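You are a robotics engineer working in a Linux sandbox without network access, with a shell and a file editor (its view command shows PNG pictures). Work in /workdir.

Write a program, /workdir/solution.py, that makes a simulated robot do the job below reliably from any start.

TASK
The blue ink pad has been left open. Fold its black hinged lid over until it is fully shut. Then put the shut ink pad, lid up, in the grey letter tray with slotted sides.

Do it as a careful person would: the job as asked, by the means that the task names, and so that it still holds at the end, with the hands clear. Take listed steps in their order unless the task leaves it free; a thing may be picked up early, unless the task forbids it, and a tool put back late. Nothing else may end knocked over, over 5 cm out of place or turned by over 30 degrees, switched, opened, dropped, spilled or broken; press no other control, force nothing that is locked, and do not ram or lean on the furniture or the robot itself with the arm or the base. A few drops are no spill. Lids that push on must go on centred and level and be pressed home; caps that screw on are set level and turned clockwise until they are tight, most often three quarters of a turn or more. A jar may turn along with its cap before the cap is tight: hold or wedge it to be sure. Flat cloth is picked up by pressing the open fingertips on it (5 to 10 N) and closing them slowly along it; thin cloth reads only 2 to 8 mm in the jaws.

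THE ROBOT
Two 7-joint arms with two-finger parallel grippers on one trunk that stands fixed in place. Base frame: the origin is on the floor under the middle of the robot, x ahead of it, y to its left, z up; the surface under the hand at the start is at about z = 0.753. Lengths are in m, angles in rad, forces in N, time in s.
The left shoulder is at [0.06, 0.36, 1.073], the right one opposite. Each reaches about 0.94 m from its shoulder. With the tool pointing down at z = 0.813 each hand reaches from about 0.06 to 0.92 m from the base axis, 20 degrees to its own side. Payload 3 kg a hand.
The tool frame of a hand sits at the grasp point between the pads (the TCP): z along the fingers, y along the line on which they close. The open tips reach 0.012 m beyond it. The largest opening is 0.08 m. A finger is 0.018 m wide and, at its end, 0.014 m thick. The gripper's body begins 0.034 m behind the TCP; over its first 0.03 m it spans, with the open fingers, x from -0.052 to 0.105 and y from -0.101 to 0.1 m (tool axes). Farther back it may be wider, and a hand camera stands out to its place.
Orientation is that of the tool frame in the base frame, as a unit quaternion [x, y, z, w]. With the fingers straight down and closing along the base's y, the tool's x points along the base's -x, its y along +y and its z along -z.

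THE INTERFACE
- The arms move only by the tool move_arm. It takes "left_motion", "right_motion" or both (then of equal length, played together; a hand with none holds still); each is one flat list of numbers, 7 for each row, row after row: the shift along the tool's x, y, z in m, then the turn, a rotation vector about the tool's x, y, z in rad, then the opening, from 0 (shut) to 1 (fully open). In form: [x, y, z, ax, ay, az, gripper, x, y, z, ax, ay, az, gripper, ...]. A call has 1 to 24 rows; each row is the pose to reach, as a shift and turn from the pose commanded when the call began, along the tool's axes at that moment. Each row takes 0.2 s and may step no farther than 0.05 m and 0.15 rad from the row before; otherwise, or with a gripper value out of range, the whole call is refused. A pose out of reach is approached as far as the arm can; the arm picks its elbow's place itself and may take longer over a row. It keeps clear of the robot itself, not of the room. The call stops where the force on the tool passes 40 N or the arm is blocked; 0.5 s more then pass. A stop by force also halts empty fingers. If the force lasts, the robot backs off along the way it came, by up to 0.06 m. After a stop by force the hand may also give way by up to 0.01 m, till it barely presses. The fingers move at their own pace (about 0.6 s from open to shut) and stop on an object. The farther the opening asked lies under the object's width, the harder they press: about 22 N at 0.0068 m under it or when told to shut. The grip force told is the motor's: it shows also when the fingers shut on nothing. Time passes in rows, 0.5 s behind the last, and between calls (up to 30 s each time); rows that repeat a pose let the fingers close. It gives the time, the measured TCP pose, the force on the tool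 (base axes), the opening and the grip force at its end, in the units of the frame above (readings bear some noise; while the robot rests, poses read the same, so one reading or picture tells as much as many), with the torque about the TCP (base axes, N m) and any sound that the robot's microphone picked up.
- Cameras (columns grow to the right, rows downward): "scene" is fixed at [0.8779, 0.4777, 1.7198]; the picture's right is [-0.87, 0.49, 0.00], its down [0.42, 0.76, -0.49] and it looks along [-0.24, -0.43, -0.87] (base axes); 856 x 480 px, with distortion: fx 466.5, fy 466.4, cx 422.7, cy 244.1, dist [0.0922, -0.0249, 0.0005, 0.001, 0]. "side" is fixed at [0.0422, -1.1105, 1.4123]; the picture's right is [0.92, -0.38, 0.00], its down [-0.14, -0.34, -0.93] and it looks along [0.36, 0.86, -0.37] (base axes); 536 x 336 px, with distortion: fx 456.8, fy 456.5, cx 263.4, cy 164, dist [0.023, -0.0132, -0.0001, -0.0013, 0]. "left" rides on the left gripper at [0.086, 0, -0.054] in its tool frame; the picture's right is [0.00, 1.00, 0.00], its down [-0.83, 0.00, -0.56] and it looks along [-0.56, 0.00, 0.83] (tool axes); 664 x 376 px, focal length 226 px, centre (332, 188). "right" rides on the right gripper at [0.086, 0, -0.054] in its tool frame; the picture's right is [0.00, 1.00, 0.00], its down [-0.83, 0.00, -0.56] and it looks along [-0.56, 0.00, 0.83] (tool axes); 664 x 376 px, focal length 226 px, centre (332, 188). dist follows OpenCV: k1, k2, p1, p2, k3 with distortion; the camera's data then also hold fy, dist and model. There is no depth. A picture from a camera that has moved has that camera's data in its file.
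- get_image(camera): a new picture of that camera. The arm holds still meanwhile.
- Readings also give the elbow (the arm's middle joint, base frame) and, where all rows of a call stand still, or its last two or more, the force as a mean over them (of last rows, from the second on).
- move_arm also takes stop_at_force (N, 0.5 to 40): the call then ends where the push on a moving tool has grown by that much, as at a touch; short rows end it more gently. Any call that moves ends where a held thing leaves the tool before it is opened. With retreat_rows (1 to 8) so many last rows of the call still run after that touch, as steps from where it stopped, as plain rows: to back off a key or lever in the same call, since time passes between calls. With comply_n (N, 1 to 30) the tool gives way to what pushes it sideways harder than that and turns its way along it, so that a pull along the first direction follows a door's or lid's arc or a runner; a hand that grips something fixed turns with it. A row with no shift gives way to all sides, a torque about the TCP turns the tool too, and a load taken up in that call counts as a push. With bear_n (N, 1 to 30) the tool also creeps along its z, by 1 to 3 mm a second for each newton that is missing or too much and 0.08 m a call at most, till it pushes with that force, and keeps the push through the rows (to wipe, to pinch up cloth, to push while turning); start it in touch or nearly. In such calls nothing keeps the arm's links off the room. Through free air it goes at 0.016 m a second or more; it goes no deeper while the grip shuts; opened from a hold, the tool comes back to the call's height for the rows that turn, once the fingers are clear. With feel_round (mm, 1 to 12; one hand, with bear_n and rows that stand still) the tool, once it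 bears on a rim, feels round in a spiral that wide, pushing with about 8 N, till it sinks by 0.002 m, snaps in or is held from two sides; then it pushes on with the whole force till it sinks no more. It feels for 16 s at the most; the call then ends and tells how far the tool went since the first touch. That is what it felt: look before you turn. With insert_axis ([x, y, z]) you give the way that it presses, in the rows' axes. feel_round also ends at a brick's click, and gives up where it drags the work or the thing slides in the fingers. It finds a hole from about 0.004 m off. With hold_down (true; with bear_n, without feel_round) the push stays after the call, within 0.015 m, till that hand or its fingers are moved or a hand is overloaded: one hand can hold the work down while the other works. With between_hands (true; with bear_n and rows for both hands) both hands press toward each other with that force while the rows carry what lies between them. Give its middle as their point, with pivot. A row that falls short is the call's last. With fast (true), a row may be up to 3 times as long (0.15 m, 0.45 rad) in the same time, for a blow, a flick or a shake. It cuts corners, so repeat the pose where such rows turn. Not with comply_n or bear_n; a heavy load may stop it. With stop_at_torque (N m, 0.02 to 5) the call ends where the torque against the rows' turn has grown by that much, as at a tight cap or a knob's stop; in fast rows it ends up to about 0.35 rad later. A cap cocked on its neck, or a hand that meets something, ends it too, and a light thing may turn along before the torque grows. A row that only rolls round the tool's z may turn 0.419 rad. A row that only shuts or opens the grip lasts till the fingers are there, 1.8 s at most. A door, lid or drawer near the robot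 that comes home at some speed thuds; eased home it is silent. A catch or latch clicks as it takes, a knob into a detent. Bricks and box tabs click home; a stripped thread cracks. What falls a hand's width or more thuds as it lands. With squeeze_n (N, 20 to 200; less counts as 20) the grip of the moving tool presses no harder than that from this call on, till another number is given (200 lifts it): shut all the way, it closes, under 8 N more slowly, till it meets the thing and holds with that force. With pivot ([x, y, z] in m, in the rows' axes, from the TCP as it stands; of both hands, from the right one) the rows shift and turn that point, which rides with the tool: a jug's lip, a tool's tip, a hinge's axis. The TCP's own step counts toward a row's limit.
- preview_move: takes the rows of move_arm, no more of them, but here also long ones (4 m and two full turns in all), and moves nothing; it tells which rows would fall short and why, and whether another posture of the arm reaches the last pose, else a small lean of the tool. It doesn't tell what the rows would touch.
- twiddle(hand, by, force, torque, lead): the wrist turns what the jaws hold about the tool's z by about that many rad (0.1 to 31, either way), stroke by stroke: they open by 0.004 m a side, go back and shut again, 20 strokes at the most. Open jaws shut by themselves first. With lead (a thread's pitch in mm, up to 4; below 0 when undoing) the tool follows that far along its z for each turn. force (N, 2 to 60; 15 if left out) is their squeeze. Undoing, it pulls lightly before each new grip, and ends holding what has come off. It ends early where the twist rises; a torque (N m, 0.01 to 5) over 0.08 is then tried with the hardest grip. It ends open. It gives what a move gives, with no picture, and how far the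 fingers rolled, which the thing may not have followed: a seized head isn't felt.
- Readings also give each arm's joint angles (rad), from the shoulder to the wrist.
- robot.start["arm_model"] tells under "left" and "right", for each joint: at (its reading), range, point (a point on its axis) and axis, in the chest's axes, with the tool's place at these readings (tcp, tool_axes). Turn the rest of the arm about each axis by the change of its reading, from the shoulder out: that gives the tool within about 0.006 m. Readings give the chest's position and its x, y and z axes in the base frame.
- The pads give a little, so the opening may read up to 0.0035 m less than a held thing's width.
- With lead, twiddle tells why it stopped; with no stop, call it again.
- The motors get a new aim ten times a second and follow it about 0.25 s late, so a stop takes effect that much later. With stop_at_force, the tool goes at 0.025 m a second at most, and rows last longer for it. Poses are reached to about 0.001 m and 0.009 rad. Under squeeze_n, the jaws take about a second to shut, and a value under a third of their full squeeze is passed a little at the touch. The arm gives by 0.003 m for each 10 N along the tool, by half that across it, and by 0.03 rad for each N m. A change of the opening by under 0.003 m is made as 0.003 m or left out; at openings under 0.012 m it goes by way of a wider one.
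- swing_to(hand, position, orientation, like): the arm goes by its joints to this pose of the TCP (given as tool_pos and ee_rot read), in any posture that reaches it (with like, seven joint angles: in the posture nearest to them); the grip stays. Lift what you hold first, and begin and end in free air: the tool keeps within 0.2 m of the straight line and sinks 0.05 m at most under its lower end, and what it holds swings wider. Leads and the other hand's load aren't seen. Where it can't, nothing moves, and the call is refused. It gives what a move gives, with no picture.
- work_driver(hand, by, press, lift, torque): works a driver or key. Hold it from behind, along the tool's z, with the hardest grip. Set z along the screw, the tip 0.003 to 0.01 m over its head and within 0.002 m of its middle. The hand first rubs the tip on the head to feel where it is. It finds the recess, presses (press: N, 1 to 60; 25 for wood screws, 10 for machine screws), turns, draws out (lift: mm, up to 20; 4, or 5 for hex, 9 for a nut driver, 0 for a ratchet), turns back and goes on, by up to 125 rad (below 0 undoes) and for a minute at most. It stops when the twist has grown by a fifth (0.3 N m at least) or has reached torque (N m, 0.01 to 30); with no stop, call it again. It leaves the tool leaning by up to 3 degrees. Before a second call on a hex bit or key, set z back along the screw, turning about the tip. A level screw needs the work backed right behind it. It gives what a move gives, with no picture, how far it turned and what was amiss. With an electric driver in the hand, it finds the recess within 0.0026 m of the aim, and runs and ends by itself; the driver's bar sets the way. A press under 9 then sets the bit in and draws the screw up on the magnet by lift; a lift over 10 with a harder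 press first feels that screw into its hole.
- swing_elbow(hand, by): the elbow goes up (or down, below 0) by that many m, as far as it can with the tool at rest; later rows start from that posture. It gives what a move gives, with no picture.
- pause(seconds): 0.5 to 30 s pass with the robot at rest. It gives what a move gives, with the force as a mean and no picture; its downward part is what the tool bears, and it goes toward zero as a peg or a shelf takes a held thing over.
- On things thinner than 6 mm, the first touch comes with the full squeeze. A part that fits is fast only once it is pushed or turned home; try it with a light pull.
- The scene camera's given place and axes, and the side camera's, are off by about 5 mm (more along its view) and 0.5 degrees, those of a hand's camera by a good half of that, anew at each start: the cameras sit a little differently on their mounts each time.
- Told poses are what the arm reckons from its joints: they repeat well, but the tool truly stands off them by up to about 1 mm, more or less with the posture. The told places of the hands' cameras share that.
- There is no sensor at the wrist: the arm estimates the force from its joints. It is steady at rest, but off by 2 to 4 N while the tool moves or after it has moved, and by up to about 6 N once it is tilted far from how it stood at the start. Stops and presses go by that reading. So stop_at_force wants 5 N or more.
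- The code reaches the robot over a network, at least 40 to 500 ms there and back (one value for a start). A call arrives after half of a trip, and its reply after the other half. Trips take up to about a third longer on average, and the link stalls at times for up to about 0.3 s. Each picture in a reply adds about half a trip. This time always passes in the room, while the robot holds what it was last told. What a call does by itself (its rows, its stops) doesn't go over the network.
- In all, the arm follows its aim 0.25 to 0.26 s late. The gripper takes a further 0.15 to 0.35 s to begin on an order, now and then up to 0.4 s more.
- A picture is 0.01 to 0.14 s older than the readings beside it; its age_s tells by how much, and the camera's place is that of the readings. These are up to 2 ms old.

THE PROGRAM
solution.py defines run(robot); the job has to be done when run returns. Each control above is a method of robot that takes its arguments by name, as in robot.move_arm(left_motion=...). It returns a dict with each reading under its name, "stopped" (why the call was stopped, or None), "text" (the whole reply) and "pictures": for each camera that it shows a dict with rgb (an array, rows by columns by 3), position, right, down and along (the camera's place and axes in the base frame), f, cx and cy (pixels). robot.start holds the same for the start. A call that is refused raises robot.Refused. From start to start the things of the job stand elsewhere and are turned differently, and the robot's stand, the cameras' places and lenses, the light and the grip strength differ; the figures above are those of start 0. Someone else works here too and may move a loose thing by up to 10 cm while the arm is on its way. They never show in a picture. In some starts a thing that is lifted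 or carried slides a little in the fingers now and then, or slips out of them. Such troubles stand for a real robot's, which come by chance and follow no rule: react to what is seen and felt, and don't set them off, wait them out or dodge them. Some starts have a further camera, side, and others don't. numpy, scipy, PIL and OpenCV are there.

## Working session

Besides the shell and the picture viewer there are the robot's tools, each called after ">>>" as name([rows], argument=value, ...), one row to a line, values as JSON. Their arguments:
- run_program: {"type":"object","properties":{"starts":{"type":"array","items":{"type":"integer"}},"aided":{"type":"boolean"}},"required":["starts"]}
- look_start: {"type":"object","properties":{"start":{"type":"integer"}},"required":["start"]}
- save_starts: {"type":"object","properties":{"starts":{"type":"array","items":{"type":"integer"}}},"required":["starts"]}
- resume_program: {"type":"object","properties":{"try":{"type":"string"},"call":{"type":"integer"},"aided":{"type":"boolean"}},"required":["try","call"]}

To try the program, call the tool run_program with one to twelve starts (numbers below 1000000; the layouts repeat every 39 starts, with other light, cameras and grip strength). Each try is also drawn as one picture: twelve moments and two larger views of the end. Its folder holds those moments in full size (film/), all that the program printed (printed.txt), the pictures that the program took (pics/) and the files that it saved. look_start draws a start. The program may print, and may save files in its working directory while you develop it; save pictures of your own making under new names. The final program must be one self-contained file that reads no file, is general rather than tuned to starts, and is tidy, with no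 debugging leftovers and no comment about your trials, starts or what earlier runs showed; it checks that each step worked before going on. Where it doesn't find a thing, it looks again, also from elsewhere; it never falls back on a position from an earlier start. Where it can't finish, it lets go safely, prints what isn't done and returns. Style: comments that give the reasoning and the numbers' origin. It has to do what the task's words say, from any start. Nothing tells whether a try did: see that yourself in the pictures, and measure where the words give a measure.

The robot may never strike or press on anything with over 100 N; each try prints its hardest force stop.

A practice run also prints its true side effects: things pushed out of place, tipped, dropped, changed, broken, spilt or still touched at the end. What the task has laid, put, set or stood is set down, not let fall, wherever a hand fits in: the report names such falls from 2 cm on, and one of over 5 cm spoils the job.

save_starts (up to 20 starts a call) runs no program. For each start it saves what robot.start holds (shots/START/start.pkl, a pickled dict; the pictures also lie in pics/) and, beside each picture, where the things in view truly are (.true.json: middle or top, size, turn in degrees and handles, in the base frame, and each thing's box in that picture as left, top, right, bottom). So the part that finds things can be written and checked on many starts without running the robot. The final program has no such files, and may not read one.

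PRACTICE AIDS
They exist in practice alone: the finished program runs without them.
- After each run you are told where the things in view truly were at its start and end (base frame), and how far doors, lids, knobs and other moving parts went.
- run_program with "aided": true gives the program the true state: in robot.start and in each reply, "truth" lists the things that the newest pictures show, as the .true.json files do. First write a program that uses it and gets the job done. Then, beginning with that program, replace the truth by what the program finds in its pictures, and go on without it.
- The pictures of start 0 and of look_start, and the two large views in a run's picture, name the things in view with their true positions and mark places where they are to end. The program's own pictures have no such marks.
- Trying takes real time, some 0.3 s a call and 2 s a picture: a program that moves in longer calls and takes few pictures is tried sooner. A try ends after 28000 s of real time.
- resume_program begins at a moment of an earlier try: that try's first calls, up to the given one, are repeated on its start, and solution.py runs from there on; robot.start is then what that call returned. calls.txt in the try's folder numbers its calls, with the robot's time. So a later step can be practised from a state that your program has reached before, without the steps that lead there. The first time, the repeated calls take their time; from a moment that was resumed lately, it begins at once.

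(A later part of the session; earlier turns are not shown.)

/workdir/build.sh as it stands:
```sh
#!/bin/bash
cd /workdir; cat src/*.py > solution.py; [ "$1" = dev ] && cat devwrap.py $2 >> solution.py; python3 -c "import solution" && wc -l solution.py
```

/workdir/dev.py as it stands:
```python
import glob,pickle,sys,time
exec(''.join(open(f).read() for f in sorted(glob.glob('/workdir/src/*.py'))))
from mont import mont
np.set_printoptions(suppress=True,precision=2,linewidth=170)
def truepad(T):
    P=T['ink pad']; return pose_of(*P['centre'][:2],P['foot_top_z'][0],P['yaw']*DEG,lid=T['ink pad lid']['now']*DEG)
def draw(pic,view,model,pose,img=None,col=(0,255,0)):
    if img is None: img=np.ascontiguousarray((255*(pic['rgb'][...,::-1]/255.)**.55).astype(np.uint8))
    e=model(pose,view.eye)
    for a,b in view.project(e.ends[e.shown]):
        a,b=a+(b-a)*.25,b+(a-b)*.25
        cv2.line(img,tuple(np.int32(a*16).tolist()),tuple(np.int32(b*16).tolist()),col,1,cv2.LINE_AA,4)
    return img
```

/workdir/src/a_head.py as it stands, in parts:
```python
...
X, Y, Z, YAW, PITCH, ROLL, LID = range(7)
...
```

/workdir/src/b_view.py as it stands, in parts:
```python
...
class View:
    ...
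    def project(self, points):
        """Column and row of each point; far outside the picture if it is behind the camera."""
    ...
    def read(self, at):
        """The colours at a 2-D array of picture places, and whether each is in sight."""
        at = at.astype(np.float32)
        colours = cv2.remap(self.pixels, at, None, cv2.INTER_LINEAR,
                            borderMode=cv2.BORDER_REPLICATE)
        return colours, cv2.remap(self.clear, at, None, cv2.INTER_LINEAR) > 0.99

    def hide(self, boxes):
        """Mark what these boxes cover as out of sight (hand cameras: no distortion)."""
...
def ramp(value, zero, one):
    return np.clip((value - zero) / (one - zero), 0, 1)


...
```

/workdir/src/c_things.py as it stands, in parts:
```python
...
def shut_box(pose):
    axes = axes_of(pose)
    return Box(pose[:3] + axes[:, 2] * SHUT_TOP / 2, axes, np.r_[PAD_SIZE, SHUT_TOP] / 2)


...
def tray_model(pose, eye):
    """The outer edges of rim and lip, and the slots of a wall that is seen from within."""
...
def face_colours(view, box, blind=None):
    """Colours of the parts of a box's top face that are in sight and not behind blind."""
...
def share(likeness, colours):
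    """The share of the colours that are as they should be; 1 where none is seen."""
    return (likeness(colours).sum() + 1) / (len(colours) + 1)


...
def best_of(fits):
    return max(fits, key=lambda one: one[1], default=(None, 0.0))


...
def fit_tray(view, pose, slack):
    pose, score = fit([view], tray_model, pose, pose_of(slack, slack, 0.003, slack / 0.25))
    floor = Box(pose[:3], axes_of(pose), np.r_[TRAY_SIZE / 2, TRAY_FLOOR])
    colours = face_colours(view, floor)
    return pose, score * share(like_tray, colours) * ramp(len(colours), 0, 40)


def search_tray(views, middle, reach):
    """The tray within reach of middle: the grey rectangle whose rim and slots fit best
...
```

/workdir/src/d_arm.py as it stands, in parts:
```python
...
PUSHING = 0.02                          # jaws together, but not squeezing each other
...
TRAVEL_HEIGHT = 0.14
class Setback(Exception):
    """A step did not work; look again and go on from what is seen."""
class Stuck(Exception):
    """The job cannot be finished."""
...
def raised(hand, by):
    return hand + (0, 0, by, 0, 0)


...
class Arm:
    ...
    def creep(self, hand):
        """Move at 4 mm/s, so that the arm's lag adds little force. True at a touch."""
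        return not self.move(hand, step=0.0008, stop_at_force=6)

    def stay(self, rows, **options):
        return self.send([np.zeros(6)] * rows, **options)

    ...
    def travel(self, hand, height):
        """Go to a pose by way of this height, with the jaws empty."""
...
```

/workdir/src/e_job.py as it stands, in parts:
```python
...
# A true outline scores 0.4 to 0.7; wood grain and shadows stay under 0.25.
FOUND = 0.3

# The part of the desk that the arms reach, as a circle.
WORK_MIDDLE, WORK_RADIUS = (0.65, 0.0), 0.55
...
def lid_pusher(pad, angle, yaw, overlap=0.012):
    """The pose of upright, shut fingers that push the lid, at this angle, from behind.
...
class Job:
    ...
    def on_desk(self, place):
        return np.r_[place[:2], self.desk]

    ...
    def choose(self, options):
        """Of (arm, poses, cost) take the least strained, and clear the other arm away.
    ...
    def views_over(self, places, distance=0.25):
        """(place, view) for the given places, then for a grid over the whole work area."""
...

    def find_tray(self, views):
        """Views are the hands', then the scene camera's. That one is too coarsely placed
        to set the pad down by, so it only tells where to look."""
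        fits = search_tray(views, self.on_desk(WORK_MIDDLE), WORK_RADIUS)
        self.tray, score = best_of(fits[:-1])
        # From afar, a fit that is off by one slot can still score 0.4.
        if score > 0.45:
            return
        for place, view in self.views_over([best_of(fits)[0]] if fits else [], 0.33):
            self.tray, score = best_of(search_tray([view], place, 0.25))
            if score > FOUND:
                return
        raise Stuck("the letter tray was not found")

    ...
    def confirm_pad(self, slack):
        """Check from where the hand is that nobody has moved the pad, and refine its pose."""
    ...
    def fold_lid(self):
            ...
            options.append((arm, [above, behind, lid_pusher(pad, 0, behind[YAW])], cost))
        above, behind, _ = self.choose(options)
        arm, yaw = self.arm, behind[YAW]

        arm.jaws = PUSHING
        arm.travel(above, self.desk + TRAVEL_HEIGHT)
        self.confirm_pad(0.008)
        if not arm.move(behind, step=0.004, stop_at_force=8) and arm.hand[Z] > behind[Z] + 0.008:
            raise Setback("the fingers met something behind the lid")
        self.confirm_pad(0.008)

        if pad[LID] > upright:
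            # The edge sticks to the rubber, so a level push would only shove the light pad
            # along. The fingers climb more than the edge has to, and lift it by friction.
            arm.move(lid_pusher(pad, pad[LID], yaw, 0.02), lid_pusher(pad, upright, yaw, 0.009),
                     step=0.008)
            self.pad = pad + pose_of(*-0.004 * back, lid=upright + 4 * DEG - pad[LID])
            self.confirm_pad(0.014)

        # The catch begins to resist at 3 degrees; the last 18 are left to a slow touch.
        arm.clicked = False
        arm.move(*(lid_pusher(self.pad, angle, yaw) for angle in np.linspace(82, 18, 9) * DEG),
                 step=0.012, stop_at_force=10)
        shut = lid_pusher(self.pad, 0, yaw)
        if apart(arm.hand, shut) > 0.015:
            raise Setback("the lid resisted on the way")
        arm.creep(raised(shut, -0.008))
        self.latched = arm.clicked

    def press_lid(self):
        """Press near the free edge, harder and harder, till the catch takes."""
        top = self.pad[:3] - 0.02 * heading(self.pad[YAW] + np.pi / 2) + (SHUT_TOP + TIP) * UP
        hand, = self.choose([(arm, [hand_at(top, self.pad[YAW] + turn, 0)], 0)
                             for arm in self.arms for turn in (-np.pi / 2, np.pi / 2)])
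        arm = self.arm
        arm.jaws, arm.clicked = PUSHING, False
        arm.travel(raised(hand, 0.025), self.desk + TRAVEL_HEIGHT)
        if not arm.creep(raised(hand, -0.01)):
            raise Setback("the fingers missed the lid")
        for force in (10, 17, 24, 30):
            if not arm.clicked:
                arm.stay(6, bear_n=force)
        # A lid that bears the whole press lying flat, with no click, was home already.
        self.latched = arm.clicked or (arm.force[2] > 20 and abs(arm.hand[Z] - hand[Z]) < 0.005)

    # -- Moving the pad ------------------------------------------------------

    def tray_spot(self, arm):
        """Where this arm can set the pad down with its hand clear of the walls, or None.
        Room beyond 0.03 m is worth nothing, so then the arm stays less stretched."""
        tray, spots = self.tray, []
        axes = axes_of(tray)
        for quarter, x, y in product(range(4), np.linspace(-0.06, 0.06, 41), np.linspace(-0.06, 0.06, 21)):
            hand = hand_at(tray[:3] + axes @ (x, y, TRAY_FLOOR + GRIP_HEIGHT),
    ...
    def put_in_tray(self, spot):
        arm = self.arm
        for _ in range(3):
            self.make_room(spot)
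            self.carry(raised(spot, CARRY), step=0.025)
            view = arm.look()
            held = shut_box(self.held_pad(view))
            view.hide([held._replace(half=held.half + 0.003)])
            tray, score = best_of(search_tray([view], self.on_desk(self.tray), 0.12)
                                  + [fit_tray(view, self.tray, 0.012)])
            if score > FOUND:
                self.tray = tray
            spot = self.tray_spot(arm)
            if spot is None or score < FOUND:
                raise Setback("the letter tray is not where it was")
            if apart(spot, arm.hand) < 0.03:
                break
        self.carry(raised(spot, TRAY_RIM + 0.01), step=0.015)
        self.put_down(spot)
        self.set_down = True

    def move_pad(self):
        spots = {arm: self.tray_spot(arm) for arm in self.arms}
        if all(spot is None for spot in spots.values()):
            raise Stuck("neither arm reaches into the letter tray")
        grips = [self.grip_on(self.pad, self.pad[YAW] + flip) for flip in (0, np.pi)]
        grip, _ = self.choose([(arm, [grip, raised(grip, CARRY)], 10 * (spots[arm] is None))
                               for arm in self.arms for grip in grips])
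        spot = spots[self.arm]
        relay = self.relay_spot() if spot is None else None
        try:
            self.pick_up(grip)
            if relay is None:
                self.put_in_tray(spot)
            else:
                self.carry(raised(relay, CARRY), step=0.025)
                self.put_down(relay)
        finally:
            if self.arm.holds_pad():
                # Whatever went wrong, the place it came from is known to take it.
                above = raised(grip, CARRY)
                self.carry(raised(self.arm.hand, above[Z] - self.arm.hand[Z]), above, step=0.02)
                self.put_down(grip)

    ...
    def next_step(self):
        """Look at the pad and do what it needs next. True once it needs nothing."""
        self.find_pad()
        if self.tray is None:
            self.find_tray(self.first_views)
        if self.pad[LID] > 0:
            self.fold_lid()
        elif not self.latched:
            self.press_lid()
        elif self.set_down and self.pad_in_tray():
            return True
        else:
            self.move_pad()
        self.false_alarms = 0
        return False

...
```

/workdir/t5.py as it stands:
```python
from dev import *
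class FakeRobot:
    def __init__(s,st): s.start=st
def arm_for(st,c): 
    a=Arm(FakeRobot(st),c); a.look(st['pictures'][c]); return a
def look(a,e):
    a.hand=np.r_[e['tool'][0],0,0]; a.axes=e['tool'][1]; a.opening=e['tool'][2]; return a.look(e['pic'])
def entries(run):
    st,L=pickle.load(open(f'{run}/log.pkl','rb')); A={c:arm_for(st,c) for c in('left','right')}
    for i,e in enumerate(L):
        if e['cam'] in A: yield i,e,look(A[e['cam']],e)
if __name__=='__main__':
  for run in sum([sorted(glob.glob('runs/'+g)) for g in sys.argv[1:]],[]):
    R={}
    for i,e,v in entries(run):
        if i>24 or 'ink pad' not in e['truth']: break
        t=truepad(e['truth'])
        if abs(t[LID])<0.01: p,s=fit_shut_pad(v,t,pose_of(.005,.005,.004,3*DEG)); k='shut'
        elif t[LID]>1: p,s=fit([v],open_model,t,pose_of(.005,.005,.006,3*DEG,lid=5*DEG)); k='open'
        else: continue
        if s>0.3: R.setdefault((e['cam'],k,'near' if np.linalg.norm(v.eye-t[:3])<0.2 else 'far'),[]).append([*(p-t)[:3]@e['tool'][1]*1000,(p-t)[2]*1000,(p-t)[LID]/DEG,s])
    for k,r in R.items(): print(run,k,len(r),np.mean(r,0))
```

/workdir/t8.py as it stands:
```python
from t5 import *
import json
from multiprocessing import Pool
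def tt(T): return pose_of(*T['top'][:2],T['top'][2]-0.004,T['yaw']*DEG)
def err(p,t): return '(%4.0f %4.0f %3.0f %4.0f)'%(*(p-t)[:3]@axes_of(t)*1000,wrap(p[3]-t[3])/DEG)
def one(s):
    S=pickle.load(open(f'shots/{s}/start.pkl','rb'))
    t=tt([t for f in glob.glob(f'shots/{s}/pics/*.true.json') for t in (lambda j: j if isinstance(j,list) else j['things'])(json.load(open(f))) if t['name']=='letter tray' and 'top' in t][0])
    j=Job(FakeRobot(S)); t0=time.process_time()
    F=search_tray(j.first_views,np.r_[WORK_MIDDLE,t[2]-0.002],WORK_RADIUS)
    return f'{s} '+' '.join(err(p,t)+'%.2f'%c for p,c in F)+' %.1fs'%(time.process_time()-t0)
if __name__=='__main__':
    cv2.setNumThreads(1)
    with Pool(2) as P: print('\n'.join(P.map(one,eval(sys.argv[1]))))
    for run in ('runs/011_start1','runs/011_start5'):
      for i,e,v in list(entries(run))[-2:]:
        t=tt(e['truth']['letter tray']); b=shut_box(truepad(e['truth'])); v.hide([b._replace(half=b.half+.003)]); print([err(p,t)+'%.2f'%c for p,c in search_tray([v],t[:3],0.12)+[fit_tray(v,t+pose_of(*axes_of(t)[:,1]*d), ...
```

View /workdir/runs/012_start6/film.png

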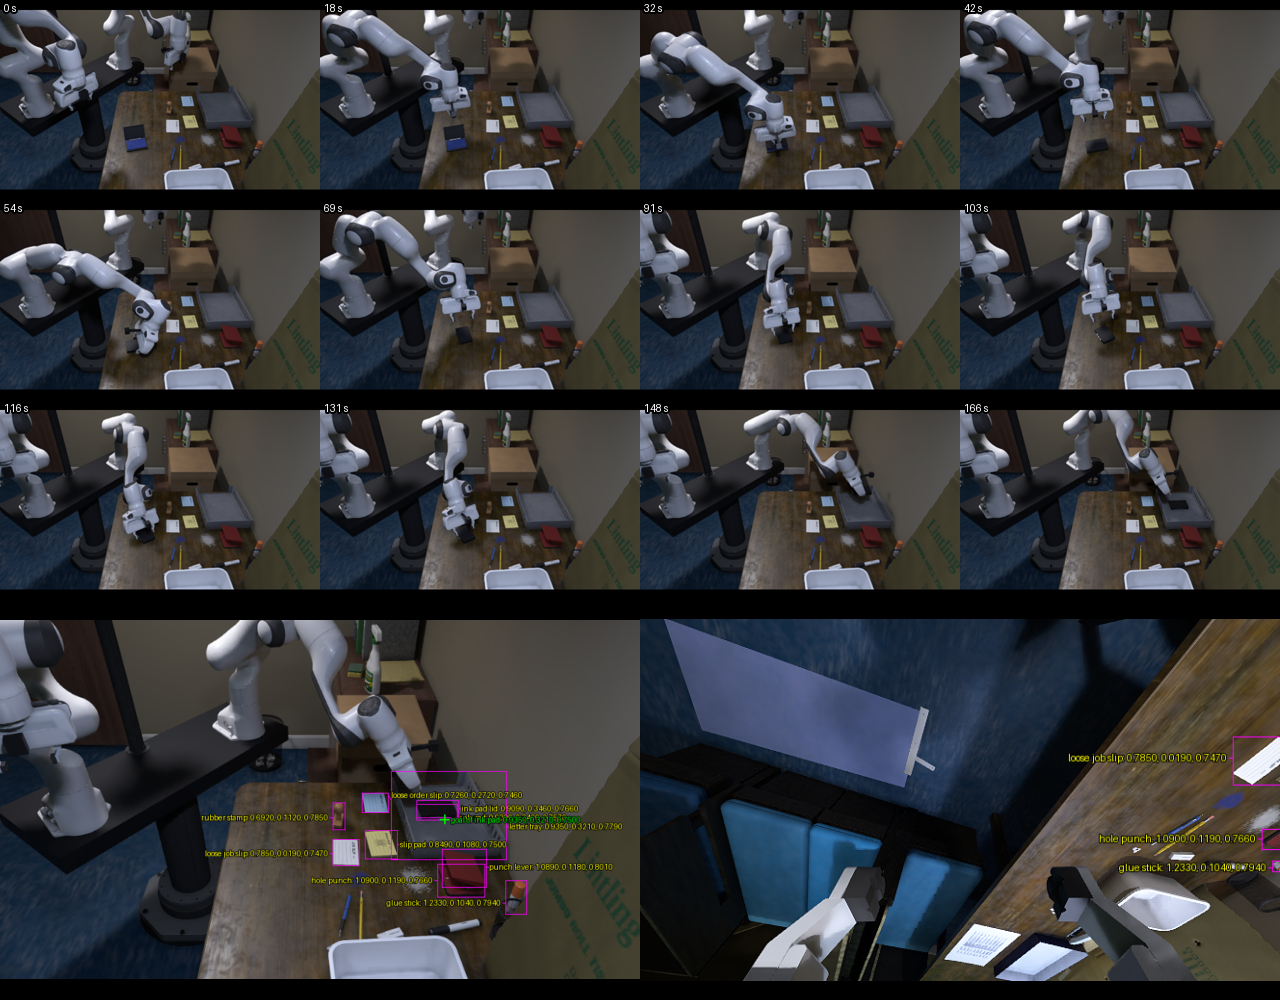

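```bash
cd /workdir && python3 - <<'EOF'
p='src/c_things.py'; s=open(p).read()
s=s.replace('''    colours = face_colours(view, floor)
    return pose, score * share(like_tray, colours) * ramp(len(colours), 0, 40)''','''    # A pose that puts most edges out of sight fits too easily.
    edges = tray_model(pose, view.eye)
    seen = np.sum(edges.shown & view.read(view.project(edges.ends))[1].all(1))
    return pose, score * share(like_tray, face_colours(view, floor)) * ramp(seen, 0, 55)''')
open(p,'w').write(s)
p='src/e_job.py'; s=open(p).read()
s=s.replace('''            raise Setback("the fingers met something behind the lid")
        self.confirm_pad(0.008)
''','''            raise Setback("the fingers met something behind the lid")
''')
s=s.replace('''        arm.creep(raised(shut, -0.008))
        self.latched = arm.clicked
''','''        self.press_home(shut)
''')
a=s.index("    def press_lid"); b=s.index("    # -- Moving the pad")
s=s[:a]+'''    def press_lid(self):
        """For a lid that lies down but is not known to have clicked shut."""
        shut, = self.choose([(arm, [lid_pusher(self.pad, 0, self.pad[YAW] + turn)], 0)
                             for arm in self.arms for turn in (-np.pi / 2, np.pi / 2)])
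        self.arm.jaws, self.arm.clicked = PUSHING, False
        self.arm.travel(raised(shut, 0.025), self.desk + TRAVEL_HEIGHT)
        self.press_home(shut)

    def press_home(self, shut):
        """Press near the free edge, harder and harder, till the catch takes (25 N at most)."""
        arm = self.arm
        if not arm.creep(raised(shut, -0.012)):
            raise Setback("the fingers missed the lid")
        for force in (10, 17, 24, 30):
            if not arm.clicked:
                arm.stay(6, bear_n=force)
        # A lid that bears the whole press lying flat, with no click, was home already.
        self.latched = arm.clicked or (arm.force[2] > 20 and abs(arm.hand[Z] - shut[Z]) < 0.006)

'''+s[b:]
s=s.replace('''    def find_tray(self, views):
        """Views are the hands', then the scene camera's. That one is too coarsely placed
        to set the pad down by, so it only tells where to look."""
        fits = search_tray(views, self.on_desk(WORK_MIDDLE), WORK_RADIUS)
        self.tray, score = best_of(fits[:-1])
        # From afar, a fit that is off by one slot can still score 0.4.
        if score > 0.45:
            return
        for place, view in self.views_over([best_of(fits)[0]] if fits else [], 0.33):
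''','''    def find_tray(self):
        """The scene camera is too coarsely placed to set the pad down by; it only
        helps to pick the tray out."""
        fits = search_tray(self.first_views, self.on_desk(WORK_MIDDLE), WORK_RADIUS)
        self.tray, score = best_of(fits[:-1])
        if score < TRAY_FOUND:
            self.seek_tray([best_of(fits)[0]] if fits else [])

    def seek_tray(self, places):
        for place, view in self.views_over(places, 0.33):
''')
s=s.replace('''            self.tray, score = best_of(search_tray([view], place, 0.25))
            if score > FOUND:
                return''','''            self.tray, score = best_of(search_tray([view], place, 0.25))
            if score > TRAY_FOUND:
                return''')
s=s.replace('''FOUND = 0.3
''','''FOUND = 0.3
TRAY_FOUND = 0.4            # a crosswise fit of the tray can score 0.37
''')
s=s.replace('''            tray, score = best_of(search_tray([view], self.on_desk(self.tray), 0.12)
                                  + [fit_tray(view, self.tray, 0.012)])
''','''            tray, score = fit_tray(view, self.tray, 0.012)
            if score < 0.5:         # a fit that is off by one slot scores up to 0.47
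                tray, score = best_of([(tray, score + 0.05),
                                       *search_tray([view], self.on_desk(self.tray), 0.12)])
''')
s=s.replace('''        if all(spot is None for spot in spots.values()):
            raise Stuck("neither arm reaches into the letter tray")
''','''        if all(spot is None for spot in spots.values()):
            self.seek_tray([self.tray])
            if all(self.tray_spot(arm) is None for arm in self.arms):
                raise Stuck("neither arm reaches into the letter tray")
            return
''')
s=s.replace("self.find_tray(self.first_views)","self.find_tray()")
open(p,'w').write(s)
EOF
cat > t11.py <<'EOF'
from t5 import *
from t8 import tt,err
for run in sum([sorted(glob.glob('runs/'+g)) for g in sys.argv[1:]],[]):
    for i,e,v in entries(run):
        if 'put_in_tray' in e['by'][-2:]:
            t=tt(e['truth']['letter tray']); b=shut_box(truepad(e['truth'])); v.hide([b._replace(half=b.half+.003)])
            print(run,[err(p,t)+'%.2f'%c for p,c in search_tray([v],t[:3],0.12)+[fit_tray(v,t,0.012)]])
EOF
python3 t11.py '012*'; ./build.sh dev
```

```text
runs/012_start1 ['(   1    2  -1    0)0.57', '(   1    2  -1    0)0.57']
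runs/012_start14 ['(   0   -0   0   -0)0.55', '(   0   -0  -0   -0)0.55']
runs/012_start3 ['(   1    0  -1    0)0.69', '(   1    1  -1    0)0.69']
runs/012_start6 ['(   1    0  -1    0)0.65', '(   1    1  -1    0)0.64']
1136 solution.py
```

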